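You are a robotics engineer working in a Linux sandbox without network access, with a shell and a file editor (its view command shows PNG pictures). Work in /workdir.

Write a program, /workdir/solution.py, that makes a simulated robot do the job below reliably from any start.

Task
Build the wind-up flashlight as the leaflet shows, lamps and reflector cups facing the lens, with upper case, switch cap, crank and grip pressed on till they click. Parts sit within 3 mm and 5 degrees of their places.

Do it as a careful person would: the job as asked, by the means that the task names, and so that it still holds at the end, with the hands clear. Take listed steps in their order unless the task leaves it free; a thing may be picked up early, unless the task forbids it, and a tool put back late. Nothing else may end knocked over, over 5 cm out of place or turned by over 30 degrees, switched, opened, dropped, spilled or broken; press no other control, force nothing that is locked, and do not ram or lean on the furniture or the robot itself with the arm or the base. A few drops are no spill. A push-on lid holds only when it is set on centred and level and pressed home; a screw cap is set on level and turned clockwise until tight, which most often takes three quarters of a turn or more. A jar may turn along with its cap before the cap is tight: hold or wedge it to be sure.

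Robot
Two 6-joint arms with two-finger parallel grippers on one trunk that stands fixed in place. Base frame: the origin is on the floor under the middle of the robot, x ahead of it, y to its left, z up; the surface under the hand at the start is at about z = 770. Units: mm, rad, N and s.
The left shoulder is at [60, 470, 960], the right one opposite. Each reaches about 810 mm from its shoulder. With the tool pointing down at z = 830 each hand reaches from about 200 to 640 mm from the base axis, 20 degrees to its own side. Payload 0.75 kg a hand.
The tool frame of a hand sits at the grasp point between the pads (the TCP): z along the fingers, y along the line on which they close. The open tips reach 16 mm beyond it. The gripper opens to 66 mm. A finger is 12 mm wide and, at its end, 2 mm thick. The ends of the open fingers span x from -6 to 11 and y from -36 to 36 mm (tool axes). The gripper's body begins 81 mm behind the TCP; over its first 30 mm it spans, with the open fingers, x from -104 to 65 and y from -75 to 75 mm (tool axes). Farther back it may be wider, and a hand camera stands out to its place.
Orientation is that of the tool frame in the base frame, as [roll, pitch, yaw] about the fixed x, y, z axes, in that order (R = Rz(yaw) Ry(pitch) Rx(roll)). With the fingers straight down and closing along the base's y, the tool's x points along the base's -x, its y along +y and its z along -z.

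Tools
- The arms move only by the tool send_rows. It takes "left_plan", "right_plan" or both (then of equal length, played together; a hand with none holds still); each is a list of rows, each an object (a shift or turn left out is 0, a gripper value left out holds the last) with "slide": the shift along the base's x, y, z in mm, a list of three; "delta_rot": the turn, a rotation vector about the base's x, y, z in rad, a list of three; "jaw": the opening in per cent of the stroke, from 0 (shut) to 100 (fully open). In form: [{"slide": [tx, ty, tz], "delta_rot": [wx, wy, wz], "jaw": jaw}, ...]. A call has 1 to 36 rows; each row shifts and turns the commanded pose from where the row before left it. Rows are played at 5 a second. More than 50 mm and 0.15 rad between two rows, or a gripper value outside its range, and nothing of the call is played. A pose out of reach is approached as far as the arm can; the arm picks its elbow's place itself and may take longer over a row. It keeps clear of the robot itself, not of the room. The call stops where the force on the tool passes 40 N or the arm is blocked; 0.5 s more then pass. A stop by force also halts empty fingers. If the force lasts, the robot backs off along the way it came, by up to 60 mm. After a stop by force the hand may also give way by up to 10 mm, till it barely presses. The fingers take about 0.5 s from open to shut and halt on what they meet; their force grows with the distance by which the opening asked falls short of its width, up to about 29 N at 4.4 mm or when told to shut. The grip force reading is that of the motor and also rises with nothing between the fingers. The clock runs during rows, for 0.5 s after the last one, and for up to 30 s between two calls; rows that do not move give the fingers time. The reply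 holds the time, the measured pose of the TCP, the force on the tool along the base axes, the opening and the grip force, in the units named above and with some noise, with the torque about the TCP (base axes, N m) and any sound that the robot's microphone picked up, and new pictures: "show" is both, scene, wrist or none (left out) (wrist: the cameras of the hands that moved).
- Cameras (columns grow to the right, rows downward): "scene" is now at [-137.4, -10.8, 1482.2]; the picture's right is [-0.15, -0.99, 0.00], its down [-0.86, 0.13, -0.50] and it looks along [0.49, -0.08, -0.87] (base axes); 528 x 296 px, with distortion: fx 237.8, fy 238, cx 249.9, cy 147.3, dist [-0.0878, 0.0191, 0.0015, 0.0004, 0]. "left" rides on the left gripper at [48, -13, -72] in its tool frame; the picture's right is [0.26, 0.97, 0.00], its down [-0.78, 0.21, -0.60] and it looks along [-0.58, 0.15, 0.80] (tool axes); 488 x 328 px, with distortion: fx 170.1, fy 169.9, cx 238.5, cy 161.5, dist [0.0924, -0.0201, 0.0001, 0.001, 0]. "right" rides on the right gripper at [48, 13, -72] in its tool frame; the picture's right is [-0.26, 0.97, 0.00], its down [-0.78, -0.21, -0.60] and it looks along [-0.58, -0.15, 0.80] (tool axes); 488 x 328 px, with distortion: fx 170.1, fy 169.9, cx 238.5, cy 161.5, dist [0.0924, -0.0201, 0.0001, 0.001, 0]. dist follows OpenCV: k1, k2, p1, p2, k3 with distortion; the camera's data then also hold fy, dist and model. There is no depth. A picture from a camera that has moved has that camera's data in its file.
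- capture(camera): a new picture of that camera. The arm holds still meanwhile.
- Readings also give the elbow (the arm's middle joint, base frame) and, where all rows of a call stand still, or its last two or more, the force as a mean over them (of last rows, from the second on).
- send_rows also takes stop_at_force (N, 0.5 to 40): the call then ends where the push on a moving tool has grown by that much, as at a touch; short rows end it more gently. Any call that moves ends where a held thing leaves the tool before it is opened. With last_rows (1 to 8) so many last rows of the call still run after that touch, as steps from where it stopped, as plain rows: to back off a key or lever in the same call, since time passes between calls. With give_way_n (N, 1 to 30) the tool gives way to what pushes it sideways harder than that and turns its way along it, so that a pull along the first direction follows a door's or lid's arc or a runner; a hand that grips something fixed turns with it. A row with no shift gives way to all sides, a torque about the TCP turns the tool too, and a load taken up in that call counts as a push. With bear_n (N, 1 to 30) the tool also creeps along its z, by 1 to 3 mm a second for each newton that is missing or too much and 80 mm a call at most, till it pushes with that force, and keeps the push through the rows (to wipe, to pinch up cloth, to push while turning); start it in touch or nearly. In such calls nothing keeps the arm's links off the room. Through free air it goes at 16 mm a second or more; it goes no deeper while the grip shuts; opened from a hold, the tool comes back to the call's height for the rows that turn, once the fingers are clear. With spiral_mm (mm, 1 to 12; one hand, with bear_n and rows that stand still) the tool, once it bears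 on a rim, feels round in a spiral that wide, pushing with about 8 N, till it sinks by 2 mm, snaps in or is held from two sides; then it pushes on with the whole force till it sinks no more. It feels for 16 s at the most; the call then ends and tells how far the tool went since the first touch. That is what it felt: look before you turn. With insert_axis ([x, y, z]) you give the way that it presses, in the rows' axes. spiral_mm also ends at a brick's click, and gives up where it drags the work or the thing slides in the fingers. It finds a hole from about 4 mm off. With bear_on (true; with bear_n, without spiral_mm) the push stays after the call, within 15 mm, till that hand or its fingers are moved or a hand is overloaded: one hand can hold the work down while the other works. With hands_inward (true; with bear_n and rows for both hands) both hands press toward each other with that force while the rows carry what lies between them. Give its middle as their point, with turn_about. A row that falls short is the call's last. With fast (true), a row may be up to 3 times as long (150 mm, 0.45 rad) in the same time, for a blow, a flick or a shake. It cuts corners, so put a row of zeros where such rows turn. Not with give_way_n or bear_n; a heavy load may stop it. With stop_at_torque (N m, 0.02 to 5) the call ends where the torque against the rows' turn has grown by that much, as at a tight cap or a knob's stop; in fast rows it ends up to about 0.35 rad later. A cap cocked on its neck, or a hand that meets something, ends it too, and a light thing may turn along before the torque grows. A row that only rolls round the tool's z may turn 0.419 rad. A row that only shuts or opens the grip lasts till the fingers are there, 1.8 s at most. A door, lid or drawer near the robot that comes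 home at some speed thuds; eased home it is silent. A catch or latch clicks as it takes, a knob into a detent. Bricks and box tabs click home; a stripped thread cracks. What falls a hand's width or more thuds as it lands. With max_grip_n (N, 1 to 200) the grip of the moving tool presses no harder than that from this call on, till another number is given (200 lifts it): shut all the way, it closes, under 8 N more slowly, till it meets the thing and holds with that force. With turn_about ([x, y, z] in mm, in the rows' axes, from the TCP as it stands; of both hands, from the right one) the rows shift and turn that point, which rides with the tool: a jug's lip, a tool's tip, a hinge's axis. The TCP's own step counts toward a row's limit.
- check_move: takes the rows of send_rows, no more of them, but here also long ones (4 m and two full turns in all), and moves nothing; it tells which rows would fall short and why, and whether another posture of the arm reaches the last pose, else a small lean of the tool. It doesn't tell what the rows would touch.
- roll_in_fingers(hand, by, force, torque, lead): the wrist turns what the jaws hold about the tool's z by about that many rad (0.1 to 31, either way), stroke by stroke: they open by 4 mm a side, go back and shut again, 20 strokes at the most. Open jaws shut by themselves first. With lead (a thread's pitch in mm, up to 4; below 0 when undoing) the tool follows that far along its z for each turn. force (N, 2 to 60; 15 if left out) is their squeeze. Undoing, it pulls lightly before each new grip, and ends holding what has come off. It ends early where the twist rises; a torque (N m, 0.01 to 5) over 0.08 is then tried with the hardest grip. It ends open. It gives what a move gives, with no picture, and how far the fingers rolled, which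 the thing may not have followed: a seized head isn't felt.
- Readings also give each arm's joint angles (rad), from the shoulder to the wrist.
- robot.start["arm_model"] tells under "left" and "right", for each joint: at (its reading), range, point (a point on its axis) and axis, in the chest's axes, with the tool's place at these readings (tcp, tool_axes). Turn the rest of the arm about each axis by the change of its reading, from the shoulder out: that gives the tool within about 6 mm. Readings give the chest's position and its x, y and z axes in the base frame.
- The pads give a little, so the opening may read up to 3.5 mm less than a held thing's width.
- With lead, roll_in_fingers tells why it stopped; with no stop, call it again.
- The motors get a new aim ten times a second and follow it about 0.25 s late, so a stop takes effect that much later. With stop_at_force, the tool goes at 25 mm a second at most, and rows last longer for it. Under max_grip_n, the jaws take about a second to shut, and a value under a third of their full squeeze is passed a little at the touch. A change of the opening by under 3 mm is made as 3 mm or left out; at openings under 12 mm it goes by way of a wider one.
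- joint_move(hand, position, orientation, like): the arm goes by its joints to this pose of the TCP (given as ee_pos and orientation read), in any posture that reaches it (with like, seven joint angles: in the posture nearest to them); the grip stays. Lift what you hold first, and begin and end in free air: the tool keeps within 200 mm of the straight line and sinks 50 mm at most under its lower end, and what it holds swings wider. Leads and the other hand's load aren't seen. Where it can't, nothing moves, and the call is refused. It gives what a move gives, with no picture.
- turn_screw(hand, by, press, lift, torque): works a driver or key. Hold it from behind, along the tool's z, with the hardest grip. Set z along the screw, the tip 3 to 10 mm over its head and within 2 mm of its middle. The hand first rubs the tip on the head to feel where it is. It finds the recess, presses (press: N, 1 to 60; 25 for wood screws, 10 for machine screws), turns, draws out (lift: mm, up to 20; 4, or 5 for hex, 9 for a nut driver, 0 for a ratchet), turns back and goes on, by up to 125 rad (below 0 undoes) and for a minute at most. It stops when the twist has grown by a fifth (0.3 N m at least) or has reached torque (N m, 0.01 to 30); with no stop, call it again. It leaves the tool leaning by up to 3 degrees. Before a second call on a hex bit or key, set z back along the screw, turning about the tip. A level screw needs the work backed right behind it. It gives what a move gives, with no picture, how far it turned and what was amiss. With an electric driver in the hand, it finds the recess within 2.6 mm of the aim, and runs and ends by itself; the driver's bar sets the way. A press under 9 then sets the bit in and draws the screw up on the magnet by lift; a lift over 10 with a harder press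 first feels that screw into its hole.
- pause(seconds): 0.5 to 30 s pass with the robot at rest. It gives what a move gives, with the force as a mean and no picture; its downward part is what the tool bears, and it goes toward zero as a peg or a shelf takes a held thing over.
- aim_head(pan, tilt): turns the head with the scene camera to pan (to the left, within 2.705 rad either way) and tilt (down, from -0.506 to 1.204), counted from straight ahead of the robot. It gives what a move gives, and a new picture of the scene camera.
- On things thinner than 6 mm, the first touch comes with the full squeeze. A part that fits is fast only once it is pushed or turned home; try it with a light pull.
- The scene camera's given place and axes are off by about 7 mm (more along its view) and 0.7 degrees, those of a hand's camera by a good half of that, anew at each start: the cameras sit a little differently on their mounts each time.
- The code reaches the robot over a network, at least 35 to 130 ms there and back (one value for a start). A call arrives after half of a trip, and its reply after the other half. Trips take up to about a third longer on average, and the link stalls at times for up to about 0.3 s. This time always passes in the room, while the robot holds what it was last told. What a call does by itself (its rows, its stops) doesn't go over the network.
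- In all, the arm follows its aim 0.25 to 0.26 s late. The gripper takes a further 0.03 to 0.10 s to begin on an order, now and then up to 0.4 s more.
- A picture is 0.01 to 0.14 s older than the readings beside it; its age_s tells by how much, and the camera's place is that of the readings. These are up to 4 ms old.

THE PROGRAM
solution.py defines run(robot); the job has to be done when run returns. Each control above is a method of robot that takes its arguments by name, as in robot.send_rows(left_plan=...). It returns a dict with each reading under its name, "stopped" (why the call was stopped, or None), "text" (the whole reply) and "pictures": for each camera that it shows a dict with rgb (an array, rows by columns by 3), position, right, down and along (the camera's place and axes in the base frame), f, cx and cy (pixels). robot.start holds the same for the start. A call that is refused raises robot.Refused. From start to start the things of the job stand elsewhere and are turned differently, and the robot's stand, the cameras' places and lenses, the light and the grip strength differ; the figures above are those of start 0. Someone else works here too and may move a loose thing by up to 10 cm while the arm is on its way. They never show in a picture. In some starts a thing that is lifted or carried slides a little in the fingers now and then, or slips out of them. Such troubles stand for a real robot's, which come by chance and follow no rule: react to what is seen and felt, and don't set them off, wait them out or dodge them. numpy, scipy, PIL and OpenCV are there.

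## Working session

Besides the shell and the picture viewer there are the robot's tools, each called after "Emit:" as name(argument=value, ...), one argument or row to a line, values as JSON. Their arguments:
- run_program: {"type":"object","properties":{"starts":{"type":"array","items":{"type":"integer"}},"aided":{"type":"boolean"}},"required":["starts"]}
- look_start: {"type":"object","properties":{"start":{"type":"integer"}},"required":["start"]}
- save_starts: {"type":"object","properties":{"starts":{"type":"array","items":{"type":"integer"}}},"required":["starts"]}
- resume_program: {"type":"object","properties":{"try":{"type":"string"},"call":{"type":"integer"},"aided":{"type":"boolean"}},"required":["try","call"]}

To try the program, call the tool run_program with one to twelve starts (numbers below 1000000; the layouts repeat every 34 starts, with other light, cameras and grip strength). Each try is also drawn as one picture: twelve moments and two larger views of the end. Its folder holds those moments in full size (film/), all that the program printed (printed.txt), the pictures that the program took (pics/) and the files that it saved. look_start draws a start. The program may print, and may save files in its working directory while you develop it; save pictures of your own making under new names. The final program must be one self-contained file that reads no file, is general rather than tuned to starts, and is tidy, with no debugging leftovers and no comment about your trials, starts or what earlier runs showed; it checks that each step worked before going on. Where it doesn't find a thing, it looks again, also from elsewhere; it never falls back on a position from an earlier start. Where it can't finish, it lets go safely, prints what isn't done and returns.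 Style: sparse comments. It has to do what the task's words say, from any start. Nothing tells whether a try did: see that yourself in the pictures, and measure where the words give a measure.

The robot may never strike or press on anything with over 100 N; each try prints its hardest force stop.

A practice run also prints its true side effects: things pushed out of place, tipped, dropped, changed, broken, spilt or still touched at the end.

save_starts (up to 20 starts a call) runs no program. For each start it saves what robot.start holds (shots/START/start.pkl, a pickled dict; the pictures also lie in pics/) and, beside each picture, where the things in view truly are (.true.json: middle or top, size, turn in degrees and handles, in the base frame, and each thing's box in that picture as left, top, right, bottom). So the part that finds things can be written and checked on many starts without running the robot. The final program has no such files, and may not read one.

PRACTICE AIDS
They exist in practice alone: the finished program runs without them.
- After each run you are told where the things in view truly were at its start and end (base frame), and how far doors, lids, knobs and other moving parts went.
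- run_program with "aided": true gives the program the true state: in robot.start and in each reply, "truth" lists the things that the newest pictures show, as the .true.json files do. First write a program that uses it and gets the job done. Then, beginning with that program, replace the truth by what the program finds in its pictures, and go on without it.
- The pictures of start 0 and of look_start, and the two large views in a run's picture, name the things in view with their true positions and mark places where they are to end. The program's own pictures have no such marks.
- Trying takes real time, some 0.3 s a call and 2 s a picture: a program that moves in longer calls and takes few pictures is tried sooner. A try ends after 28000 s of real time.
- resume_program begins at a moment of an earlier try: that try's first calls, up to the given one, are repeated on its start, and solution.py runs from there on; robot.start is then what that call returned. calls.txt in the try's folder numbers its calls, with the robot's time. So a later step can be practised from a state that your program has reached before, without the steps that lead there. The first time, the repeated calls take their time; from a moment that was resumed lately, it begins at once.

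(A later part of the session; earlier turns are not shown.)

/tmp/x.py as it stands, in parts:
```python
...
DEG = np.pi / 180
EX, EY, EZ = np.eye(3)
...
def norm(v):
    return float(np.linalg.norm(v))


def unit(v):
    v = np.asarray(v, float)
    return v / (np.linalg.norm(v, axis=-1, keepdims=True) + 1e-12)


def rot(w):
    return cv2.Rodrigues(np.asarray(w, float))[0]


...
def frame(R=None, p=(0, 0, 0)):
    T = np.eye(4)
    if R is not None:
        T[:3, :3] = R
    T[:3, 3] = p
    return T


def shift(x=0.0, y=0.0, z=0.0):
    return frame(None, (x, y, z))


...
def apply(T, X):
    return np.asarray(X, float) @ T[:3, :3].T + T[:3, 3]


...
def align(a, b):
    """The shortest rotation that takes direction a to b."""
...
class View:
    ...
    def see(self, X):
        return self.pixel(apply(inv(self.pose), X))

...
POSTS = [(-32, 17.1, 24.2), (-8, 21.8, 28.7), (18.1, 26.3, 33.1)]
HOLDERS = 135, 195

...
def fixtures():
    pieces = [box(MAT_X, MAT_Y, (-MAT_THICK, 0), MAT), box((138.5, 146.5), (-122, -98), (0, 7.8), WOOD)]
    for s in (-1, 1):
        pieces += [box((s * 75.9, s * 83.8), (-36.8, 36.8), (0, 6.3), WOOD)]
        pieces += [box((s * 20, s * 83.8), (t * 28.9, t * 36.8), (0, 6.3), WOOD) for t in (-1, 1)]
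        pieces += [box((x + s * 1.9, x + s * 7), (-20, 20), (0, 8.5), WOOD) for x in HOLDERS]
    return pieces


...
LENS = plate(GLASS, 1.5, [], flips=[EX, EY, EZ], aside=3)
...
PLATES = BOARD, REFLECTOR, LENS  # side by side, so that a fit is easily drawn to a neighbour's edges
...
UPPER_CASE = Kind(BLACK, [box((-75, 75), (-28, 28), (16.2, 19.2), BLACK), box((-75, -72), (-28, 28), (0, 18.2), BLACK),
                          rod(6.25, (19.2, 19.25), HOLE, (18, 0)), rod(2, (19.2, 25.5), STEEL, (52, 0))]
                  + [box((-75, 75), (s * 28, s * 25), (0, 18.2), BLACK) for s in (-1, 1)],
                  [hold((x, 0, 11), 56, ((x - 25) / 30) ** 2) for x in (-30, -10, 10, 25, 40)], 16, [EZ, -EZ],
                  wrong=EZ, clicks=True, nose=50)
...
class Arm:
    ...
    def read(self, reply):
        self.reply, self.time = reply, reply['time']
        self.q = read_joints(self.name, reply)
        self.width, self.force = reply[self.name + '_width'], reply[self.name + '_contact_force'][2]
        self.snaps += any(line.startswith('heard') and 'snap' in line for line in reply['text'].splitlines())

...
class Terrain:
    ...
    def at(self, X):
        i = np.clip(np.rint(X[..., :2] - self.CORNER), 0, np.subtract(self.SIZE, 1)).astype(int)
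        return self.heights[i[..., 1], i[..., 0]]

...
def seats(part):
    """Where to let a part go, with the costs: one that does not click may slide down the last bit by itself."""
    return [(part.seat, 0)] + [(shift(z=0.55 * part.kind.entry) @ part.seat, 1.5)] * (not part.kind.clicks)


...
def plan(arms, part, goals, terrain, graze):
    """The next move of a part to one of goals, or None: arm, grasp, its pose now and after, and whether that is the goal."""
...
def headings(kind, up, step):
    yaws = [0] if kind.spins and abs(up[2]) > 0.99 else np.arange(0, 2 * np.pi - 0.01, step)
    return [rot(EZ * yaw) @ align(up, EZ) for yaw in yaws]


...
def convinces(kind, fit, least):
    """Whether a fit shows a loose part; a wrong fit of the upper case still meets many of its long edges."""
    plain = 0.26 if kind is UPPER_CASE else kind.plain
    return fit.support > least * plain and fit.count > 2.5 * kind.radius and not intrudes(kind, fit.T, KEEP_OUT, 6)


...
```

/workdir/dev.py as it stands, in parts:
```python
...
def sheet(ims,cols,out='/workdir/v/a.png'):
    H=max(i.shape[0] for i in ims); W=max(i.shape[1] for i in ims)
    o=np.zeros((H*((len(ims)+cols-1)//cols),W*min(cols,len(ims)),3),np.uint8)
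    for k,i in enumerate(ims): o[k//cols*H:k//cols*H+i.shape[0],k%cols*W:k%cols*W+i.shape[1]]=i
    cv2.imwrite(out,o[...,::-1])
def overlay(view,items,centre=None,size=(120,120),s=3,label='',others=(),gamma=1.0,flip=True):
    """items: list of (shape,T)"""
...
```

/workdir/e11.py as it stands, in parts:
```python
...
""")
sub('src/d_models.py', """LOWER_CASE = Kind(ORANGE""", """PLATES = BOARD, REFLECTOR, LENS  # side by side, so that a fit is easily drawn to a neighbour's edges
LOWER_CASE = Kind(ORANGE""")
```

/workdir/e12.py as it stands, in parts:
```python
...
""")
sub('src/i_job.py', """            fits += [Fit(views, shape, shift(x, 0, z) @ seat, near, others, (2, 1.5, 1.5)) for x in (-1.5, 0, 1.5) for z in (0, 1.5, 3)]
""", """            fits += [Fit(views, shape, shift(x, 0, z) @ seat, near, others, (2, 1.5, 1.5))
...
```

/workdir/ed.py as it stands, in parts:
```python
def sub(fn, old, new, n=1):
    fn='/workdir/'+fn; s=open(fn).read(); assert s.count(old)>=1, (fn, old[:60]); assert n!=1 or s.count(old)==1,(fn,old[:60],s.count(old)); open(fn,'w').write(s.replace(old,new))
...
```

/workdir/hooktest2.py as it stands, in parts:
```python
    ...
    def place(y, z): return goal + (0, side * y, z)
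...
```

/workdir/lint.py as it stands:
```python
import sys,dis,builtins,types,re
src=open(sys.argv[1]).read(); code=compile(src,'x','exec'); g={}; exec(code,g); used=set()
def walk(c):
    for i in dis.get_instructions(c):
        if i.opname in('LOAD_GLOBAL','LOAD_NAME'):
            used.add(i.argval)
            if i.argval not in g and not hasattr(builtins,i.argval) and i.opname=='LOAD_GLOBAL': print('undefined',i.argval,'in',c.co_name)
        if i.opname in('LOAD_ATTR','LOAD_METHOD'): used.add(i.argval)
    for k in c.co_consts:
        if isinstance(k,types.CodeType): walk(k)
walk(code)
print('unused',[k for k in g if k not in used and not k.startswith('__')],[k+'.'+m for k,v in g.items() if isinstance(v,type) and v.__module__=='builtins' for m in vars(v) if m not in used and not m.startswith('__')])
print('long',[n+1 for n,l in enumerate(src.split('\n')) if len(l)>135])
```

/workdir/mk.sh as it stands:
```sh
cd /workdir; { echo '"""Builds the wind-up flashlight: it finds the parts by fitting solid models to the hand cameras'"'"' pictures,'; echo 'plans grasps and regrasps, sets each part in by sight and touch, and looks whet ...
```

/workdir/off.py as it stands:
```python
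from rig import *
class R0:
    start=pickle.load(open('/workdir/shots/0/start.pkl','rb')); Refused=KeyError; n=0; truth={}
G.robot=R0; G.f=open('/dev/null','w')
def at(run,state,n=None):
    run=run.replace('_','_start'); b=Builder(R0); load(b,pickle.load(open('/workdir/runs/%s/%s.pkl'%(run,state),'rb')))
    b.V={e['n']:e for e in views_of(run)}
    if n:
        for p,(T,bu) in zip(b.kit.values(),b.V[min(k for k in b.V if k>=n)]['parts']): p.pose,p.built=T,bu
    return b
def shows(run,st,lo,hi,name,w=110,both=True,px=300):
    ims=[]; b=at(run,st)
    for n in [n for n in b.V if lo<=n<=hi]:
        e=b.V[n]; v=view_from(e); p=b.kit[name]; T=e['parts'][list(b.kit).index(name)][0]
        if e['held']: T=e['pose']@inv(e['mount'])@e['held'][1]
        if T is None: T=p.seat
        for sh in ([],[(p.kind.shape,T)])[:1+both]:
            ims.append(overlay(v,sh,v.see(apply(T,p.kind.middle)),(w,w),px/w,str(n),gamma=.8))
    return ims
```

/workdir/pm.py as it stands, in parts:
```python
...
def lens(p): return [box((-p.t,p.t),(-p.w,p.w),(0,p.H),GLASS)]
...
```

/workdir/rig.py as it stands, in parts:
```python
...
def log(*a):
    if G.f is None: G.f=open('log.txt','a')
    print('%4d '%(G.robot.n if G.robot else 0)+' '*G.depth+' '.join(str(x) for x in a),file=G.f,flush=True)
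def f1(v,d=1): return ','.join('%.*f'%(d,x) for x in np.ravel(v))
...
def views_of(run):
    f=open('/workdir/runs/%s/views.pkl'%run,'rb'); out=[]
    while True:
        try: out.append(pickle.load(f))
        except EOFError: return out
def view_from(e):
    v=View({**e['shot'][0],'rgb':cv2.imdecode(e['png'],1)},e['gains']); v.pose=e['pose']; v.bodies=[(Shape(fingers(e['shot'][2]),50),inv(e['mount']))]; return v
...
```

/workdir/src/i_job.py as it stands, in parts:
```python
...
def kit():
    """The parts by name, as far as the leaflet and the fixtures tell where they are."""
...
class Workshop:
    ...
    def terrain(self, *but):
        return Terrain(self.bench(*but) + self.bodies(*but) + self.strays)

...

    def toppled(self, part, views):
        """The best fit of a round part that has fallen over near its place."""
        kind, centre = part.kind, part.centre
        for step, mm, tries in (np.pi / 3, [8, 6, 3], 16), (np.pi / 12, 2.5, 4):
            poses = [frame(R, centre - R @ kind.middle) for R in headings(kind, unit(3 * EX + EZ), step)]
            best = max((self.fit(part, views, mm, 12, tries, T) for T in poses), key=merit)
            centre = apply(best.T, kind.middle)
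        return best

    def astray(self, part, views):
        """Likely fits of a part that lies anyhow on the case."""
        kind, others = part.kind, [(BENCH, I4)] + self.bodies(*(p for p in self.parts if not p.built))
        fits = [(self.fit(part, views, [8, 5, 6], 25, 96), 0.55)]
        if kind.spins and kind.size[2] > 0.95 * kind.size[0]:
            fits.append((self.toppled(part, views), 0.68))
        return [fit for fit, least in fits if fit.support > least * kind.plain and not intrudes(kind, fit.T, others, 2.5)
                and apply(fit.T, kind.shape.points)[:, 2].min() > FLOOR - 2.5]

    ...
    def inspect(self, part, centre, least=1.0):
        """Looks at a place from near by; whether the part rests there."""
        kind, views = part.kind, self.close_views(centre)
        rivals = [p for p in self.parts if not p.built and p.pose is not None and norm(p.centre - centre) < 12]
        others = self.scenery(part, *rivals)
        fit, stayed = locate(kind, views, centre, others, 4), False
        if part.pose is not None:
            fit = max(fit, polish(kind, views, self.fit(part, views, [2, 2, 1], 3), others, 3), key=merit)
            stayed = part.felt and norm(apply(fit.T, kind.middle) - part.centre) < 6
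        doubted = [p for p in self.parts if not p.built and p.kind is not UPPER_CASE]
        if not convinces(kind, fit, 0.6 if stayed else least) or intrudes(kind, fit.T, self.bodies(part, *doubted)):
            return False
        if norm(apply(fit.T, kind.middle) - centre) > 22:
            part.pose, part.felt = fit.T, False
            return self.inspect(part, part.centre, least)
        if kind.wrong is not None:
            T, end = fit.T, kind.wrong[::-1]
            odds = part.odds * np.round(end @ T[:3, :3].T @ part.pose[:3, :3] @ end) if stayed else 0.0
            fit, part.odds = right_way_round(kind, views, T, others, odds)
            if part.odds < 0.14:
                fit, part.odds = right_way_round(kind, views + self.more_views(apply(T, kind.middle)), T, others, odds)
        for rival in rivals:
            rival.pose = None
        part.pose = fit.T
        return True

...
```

View /workdir/runs/062_start368/film.png

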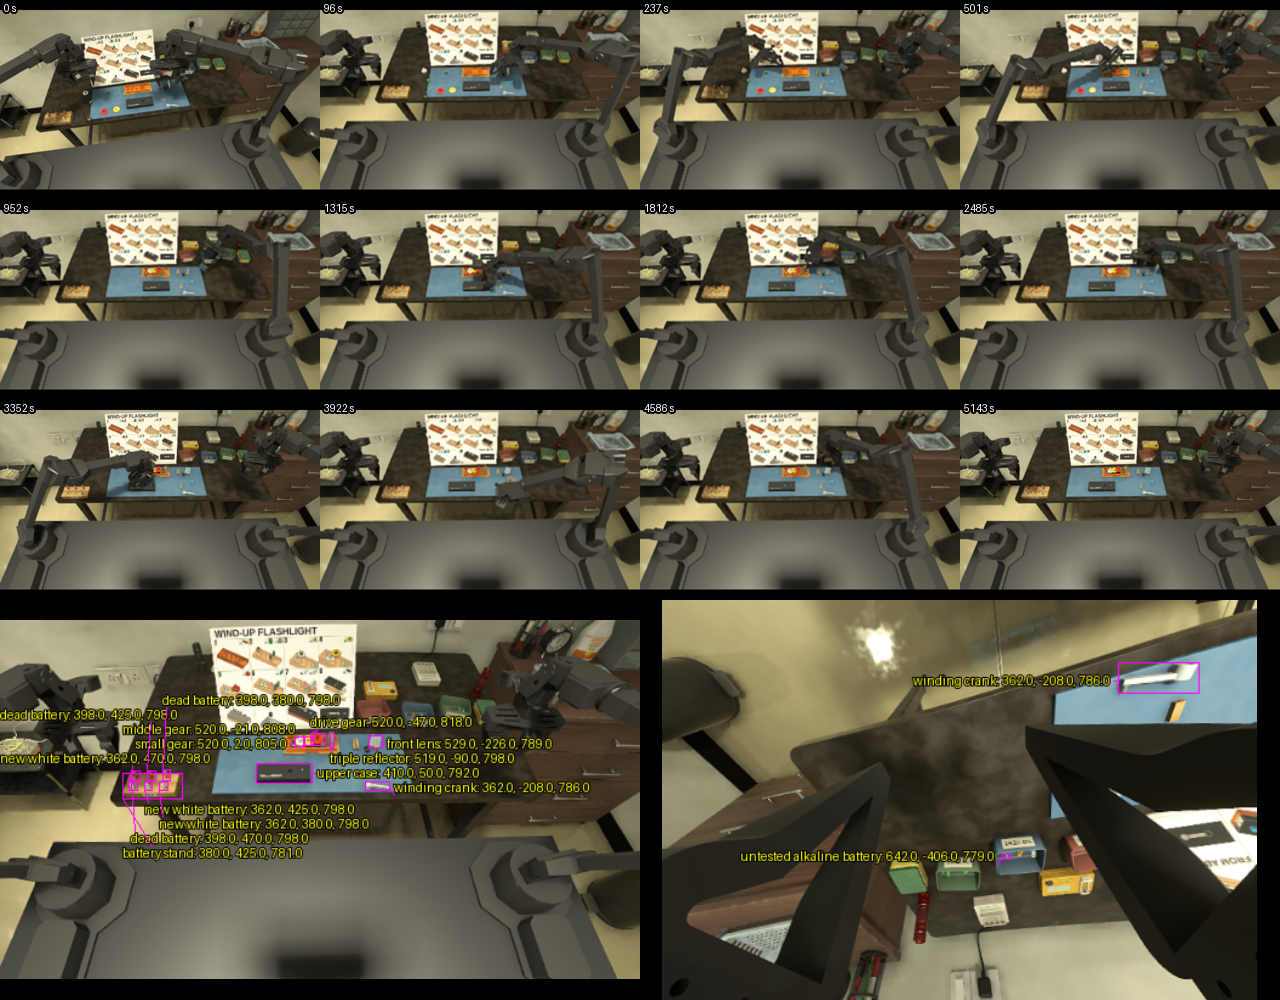

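```bash
cd /workdir; sed -n '159,$p' runs/062_start368/log.txt | grep -E "> inspect|locate lens|~ track|< track" | cut -c1-130 | head -40; ls runs/062_start368/*.pkl; cat > t96.py <<'EOF'
from off import *
V=views_of('062_start368'); c=np.array([196,9,10.])
near=sorted(V,key=lambda e:norm(e['pose'][:3,3]-c))[:12]
print([(e['n'],int(norm(e['pose'][:3,3]-c))) for e in near])
T=frame(rot(EZ*(170+90)*DEG)@align(EX,EZ),c); T=T@shift(*-LENS.middle)
sheet([overlay(view_from(e),[],view_from(e).see(c),(130,130),2,str(e['n']),gamma=.8) for e in sorted(near,key=lambda e:e['n'])],4,'v/a.png')
EOF
python t96.py
```

```text
  56     ~ track dynamo sup 0.24/0.21 n184 d 0.3,0.1,-0.1,-0.2,-0.2,-0.0 at -52.4,0.1,15.5 t0.2 
  56     ~ track dynamo sup 0.25/0.21 n180 d 1.1,-0.0,0.2,-0.7,-4.6,-0.0 at -51.6,-0.1,15.9 t4.6 
  56  < track True dynamo@-52.4,0.1,15.5 t0 mis 0.3,-0.1,0.3
  56     ~ track small gear sup 0.34/0.26 n260 d 0.1,-0.0,0.6,0.0,-0.1,0.0 at -32.6,-0.1,26.9 t0.1 
  56     ~ track small gear sup 0.34/0.26 n260 d 0.1,-0.1,0.7,-0.0,-0.4,0.1 at -32.6,-0.1,27.0 t0.4 
  56  < track True small gear@-32.6,-0.1,26.9 t0 mis 0.1,0.6,0.1
  56     ~ track middle gear sup 0.33/0.15 n264 d -0.0,-0.1,-0.0,0.4,-0.4,-0.0 at -8.7,-0.1,28.9 t0.6 
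  56     ~ track middle gear sup 0.33/0.15 n264 d -0.1,-0.1,0.0,0.5,-0.8,-0.0 at -8.7,-0.1,29.0 t1.0 
  56  < track True middle gear@-8.7,-0.1,28.9 t1 mis 0.1,-0.0,0.6
  63     ~ track first cell sup 0.11/0.15 n53 d -0.0,-0.1,-0.1,0.1,-0.0,-0.0 at 33.2,15.3,13.9 t0.1 
  63     ~ track first cell sup 0.12/0.15 n52 d -0.0,-0.2,-0.3,0.4,0.2,-0.0 at 33.3,15.2,13.7 t0.6 
  63  < track True first cell@33.2,15.3,13.9 t0 mis 0.1,-0.1,0.1
  63     ~ track first cell sup 0.15/0.15 n57 d -0.1,-0.1,-0.3,0.2,-0.1,-0.0 at 33.2,-15.1,13.7 t0.3 
  63     ~ track first cell sup 0.16/0.15 n57 d -0.0,-0.3,-0.6,0.4,-0.2,-0.0 at 33.2,-15.3,13.5 t0.4 
  63  < track True second cell@33.2,-15.1,13.7 t0 mis 0.1,-0.3,0.2
  63     ~ track drive gear sup 0.19/0.15 n367 d 0.1,0.2,0.5,0.5,-0.6,-0.0 at 17.3,0.4,39.6 t0.8 
  63     ~ track drive gear sup 0.20/0.15 n367 d -0.1,0.4,0.8,1.6,-1.1,0.1 at 17.1,0.5,39.9 t2.0 
  63  < track True drive gear@17.3,0.4,39.6 t1 mis 0.2,0.5,0.8
  63     ~ track lamp board sup 0.19/0.15 n243 d 0.4,0.0,2.7,0.1,1.3,-0.2 at 49.9,0.2,21.8 t1.3 
  63     ~ track lamp board sup 0.19/0.15 n246 d -0.0,-0.4,3.8,0.6,2.0,0.2 at 49.5,-0.3,22.8 t2.1 
  63  < track True lamp board@49.4,0.0,19.5 t1 mis 0.2,0.5,1.4
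  63     ~ track reflector sup 0.35/0.32 n219 d 0.1,-0.2,0.1,0.2,0.2,-0.6 at 60.0,0.0,19.1 t0.4 
  63     ~ track reflector sup 0.36/0.32 n218 d -0.0,-0.3,0.2,0.2,0.7,-0.6 at 59.9,-0.1,19.2 t0.8 
  63  < track True reflector@59.4,-0.1,19.3 t2 mis 0.6,0.3,2.2
  63     ~ track lens sup 0.06/0.33 n166 d -0.4,-0.0,-1.0,-0.1,-1.1,0.2 at 70.0,0.2,18.0 t1.1 
  63     ~ track lens sup 0.15/0.33 n98 d -2.3,0.0,-1.4,2.6,-7.3,1.3 at 68.1,0.2,17.6 t7.8 
  63  < track False lens@70.4,0.2,19.0 t0 mis 0.0,0.0,0.0
  70      ~ track lens sup 0.03/0.33 n175 d -0.2,-0.0,-0.3,0.1,-0.5,-0.1 at 70.2,0.2,18.8 t0.5 
  70      ~ track lens sup 0.06/0.33 n182 d 1.0,0.2,1.0,2.8,2.7,1.5 at 71.4,0.4,20.0 t3.9 
  70   < track False lens@70.4,0.2,19.0 t0 mis 0.2,0.0,0.1
  77      ~ track lens sup 0.03/0.33 n444 d -0.2,0.0,-0.3,-0.2,-0.7,-0.4 at 70.2,0.2,18.7 t0.7 
  77      ~ track lens sup 0.04/0.33 n436 d 0.4,0.1,-2.6,1.1,1.5,0.4 at 70.8,0.3,16.4 t1.9 
  77   < track False lens@70.4,0.2,19.0 t0 mis 0.2,0.0,0.1
  77   > inspect lens@70.4,0.2,19.0 t0 70.4,0.2,19.0
  84      ~ locate lens sup 0.08/0.33 n47 at 55.5,5.2,15.5 t0 
  84     ~ locate lens sup 0.16/0.33 n62 at -117.5,77.5,-3.3 t104 
  84     ~ locate lens sup 0.22/0.33 n148 at 202.2,23.5,5.2 t106 
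  84     ~ locate lens sup 0.09/0.33 n211 at 16.3,48.2,15.4 t10 
  84     ~ locate lens sup 0.10/0.33 n93 at 17.1,-102.1,15.5 t0 
 125      ~ locate lens sup 0.16/0.33 n354 at 197.8,9.0,1.7 t90 
runs/062_start368/s8.pkl
runs/062_start368/s9.pkl
runs/062_start368/sends.pkl
runs/062_start368/views.pkl
[(164, 112), (422, 114), (467, 115), (343, 116), (260, 116), (221, 118), (429, 121), (157, 123), (326, 124), (134, 124), (139, 125), (434, 126)]
```

View /workdir/v/a.png

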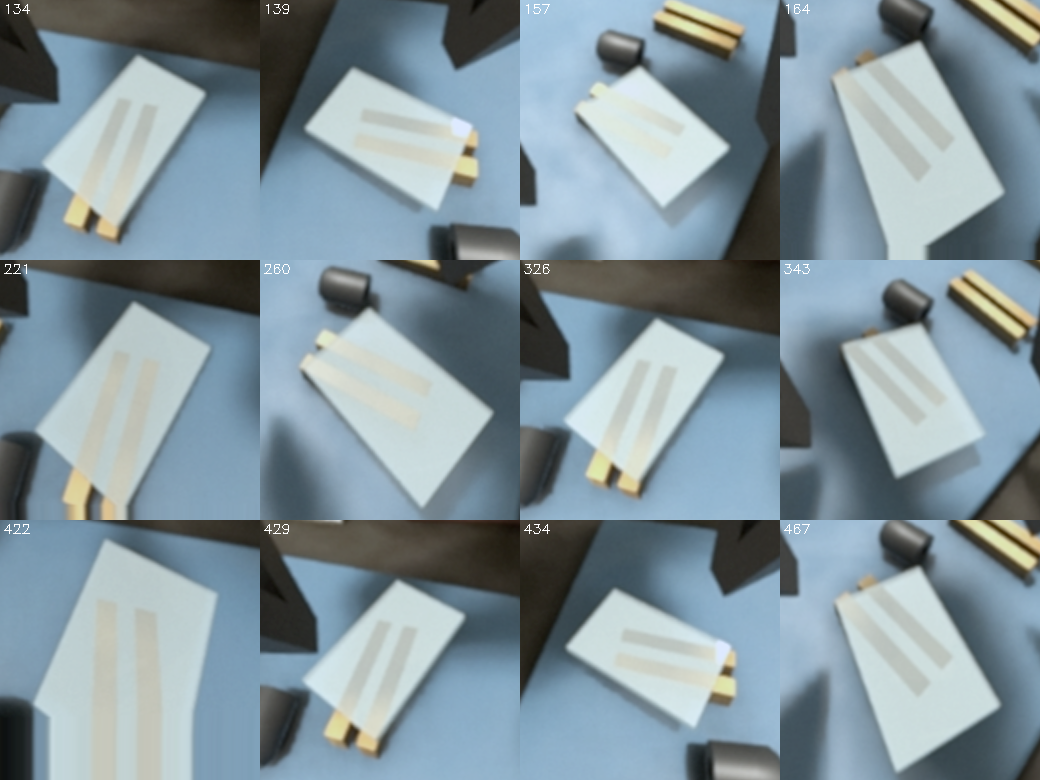

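```bash
cd /workdir; cp -r src src_062b; cat > e13.py <<'EOF'
from ed import *
sub('src/i_job.py', '''    def toppled(self, part, views):
        """The best fit of a round part that has fallen over near its place."""
        kind, centre = part.kind, part.centre
        for step, mm, tries in (np.pi / 3, [8, 6, 3], 16), (np.pi / 12, 2.5, 4):
            poses = [frame(R, centre - R @ kind.middle) for R in headings(kind, unit(3 * EX + EZ), step)]
''', '''    def toppled(self, part, views, centre, up):
        """The best fit of a part that has fallen over near a place, with about the given direction upward."""
        kind = part.kind
        for step, mm, tries in (np.pi / (3 if kind.spins else 6), [8, 6, 3], 16), (np.pi / 12, 2.5, 4):
            poses = [frame(R, centre - R @ kind.middle) for R in headings(kind, up, step)]
''')
sub('src/i_job.py', "fits.append((self.toppled(part, views), 0.68))", "fits.append((self.toppled(part, views, part.centre, unit(3 * EX + EZ)), 0.68))")
sub('src/i_job.py', '''        doubted = [p for p in self.parts if not p.built and p.kind is not UPPER_CASE]
''', '''        if kind in PLATES and not convinces(kind, fit, 1) and any(norm(centre[:2] - (x, 0)) < 35 for x in HOLDERS):
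            on_holder = self.toppled(part, views, np.r_[centre[:2], HOLDER_TOP + kind.size[0] / 2], EX)
            if on_holder.support > 1.5 * fit.support and convinces(kind, on_holder, 1):
                fit, stayed = on_holder, False
        doubted = [p for p in self.parts if not p.built and p.kind is not UPPER_CASE]
''')
sub('src/d_models.py', "HOLDERS = 135, 195", "HOLDERS, HOLDER_TOP = (135, 195), 8.5")
sub('src/d_models.py', "(-20, 20), (0, 8.5), WOOD)", "(-20, 20), (0, HOLDER_TOP), WOOD)")
EOF
python e13.py; sh mk.sh /tmp/x.py; grep -n "toppled" rig.py dev.py; cat > t97.py <<'EOF'
from off import *
import re,time
b=at('062_368','s9'); L=open('runs/062_start368/log.txt').read()
p=b.kit['lens']; ims=[]
for q in b.parts[:8]: q.pose=q.seat
for n,c in re.findall(r'(\d+) +> inspect lens\S* (?:t\d+ )?(\S+,\S+,\S+)\n',L):
    c=np.array(eval(c)); n=int(n)
    if not any(norm(c[:2]-(x,0))<35 for x in HOLDERS): continue
    ns=[k for k in b.V if k>n][:3]; V=[view_from(b.V[k]) for k in ns]
    p.pose=None; t=time.time()
    f=b.toppled(p,V,np.r_[c[:2],10],EX)
    print(n,f1(c),'sup %.2f n%d'%(f.support,f.count),f1(apply(f.T,LENS.middle)),'tilt %.1f'%(np.arccos(abs(f.T[2,0]))/DEG),'%.0fs'%(time.time()-t),convinces(LENS,f,1),flush=True)
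    if len(ims)<8: ims.append(overlay(V[0],[(LENS.shape,f.T)],V[0].see(c),(130,130),2,str(n),gamma=.8))
    if convinces(LENS,f,1) and len(ims)==1:
        p.pose=f.T; m=plan(b.arms,p,seats(p),b.terrain(p),0); print('plan',m and (m[0],LENS.widths[m[1]],f1((m[2]@LENS.grasps[m[1]])[:3,2]),m[4]))
sheet(ims,4,'v/a.png')
EOF
timeout 500 python t97.py
```

```text
unused ['run'] []
long []Traceback (most recent call last):
  File "/workdir/t97.py", line 16, in <module>
    sheet(ims,4,'v/a.png')
    ~~~~~^^^^^^^^^^^^^^^^^
  File "/workdir/dev.py", line 6, in sheet
    H=max(i.shape[0] for i in ims); W=max(i.shape[1] for i in ims)
ValueError: max() iterable argument is empty
```

View /workdir/v/a.png

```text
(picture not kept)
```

```bash
cd /workdir; grep "> inspect lens" runs/062_start368/log.txt | head -5; python - <<'EOF'
s=open('t97.py').read()
s=s.replace(r"r'(\d+) +> inspect lens\S* (?:t\d+ )?(\S+,\S+,\S+)\n'", r"r'(\d+) +> inspect lens.* (\S+,\S+,\S+)[ .\d]*\n'")
open('t97.py','w').write(s)
EOF
timeout 500 python t97.py
```

```text
  77   > inspect lens@70.4,0.2,19.0 t0 70.4,0.2,19.0
 125   > inspect lens@None 195.9,7.9,1.5 1.00
 132   > inspect lens@None 203.7,30.6,1.5 1.00
 139   > inspect lens@None -21.0,-139.0,1.5 1.00
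 146   > inspect lens@None 179.0,-156.0,1.5 1.00
125 195.9,7.9,1.5 sup 0.54 n475 195.7,9.4,10.9 tilt 1.2 6s True
plan (np.int64(1), np.float64(48.0), '-0.7,0.2,-0.7', np.True_)
132 203.7,30.6,1.5 sup 0.48 n487 196.1,9.4,10.6 tilt 1.7 7s True
152 187.3,-1.3,1.5 sup 0.54 n469 195.8,9.5,10.7 tilt 0.9 6s True
160 168.9,-15.9,1.5 sup 0.56 n415 196.2,9.4,10.5 tilt 0.3 7s True
233 201.7,18.6,1.5 sup 0.46 n478 195.7,9.3,11.0 tilt 0.9 7s True
256 179.0,-23.0,1.5 sup 0.56 n429 195.8,9.5,10.7 tilt 1.3 6s True
323 202.4,27.6,1.5 sup 0.52 n490 195.7,9.3,11.2 tilt 0.9 7s True
338 178.2,-4.2,1.5 sup 0.48 n453 195.9,9.4,10.8 tilt 0.5 6s True
427 203.0,28.0,1.5 sup 0.54 n483 195.8,9.2,11.2 tilt 0.9 6s True
442 196.1,8.0,1.5 sup 0.56 n476 195.8,9.5,11.0 tilt 0.9 7s True
463 171.4,-12.2,1.5 sup 0.58 n459 196.1,9.4,10.7 tilt 0.4 6s True
```

```bash
cd /workdir; sh mk.sh cand_063.py; printf "import sys; sys.path.insert(0,'/workdir'); import rig\ndef run(robot): rig.cold(robot,28,9,None,10)\n" > solution.py
```

```text
unused ['run'] []
long []
```

Emit:
resume_program(
  try="061_start368",
  call=1313,
)

```text
start 368: the program ran to its end; ended at 4327 s after 355 calls; force stops 0; side effects: none; picture: runs/063_start368/film.png
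truly, at the start (base frame, mm): dynamo middle [352.0, 249.0, 791.0], turned -153.0 degrees; storage cell middle [454.0, 247.0, 789.0], turned 56.0 degrees; storage cell middle [518.0, 149.0, 789.0], turned -4.0 degrees; small gear middle [553.0, 294.0, 779.0], turned 30.0 degrees; middle gear middle [391.0, 103.0, 786.0], turned -144.0 degrees; drive gear middle [386.0, 171.0, 792.0], turned -157.0 degrees; lamp board middle [520.0, -165.0, 794.0], turned -90.0 degrees; triple reflector middle [555.0, -326.0, 791.0], turned -37.0 degrees; front lens middle [520.0, -225.0, 794.0], turned -90.0 degrees; upper case middle [410.0, -30.0, 792.0], turned -90.0 degrees; switch cap middle [444.0, -240.0, 783.0], turned -55.0 degrees; winding crank middle [362.0, -208.0, 786.0], turned 81.0 degrees; crank grip middle [497.0, -197.0, 786.0], turned -80.0 degrees; new white battery middle [362.0, 380.0, 798.0], turned 147.0 degrees; dead battery middle [398.0, 380.0, 798.0], turned 147.0 degrees; assembly board middle [460.0, -30.0, 779.0], turned -90.0 degrees
truly, at the end (base frame, mm): storage cell middle [507.0, -66.0, 793.0], turned 57.0 degrees; small gear middle [522.0, 1.0, 805.0], turned 66.0 degrees; middle gear middle [522.0, -23.0, 808.0], turned -150.0 degrees; drive gear middle [523.0, -49.0, 818.0], turned -24.0 degrees; lamp board middle [523.0, -82.0, 798.0], turned -89.0 degrees; triple reflector middle [523.0, -92.0, 798.0], turned -89.0 degrees; front lens middle [523.0, -102.0, 798.0], turned 91.0 degrees; upper case middle [522.0, -31.0, 812.0], turned -89.0 degrees; switch cap middle [449.0, -241.0, 783.0], turned -55.0 degrees; winding crank middle [366.0, -210.0, 786.0], turned 81.0 degrees; crank grip middle [499.0, -196.0, 786.0], turned -82.0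 degrees; new white battery middle [362.0, 425.0, 798.0], turned 147.0 degrees; new white battery middle [362.0, 470.0, 798.0], turned 147.0 degrees; new white battery middle [362.0, 380.0, 798.0], turned 147.0 degrees; dead battery middle [398.0, 425.0, 798.0], turned 147.0 degrees; dead battery middle [398.0, 470.0, 798.0], turned 147.0 degrees
upper case: the hand does not get there
lens:121 uppe:312 calls 355 real 976 cpu 187
```

```bash
cd /workdir; sh mk.sh; cmp solution.py cand_063.py && echo same; cp -r src src_063; python -m py_compile solution.py && echo ok; grep -n -E "open\(|import " solution.py | head -20
```

```text
unused ['run'] []
long []
same
ok
3:from contextlib import suppress
4:from copy import copy, deepcopy
5:from itertools import islice
7:import cv2
8:import numpy as np
9:from numpy.linalg import inv
10:from scipy.linalg import block_diag
11:from scipy.spatial.transform import Rotation
```

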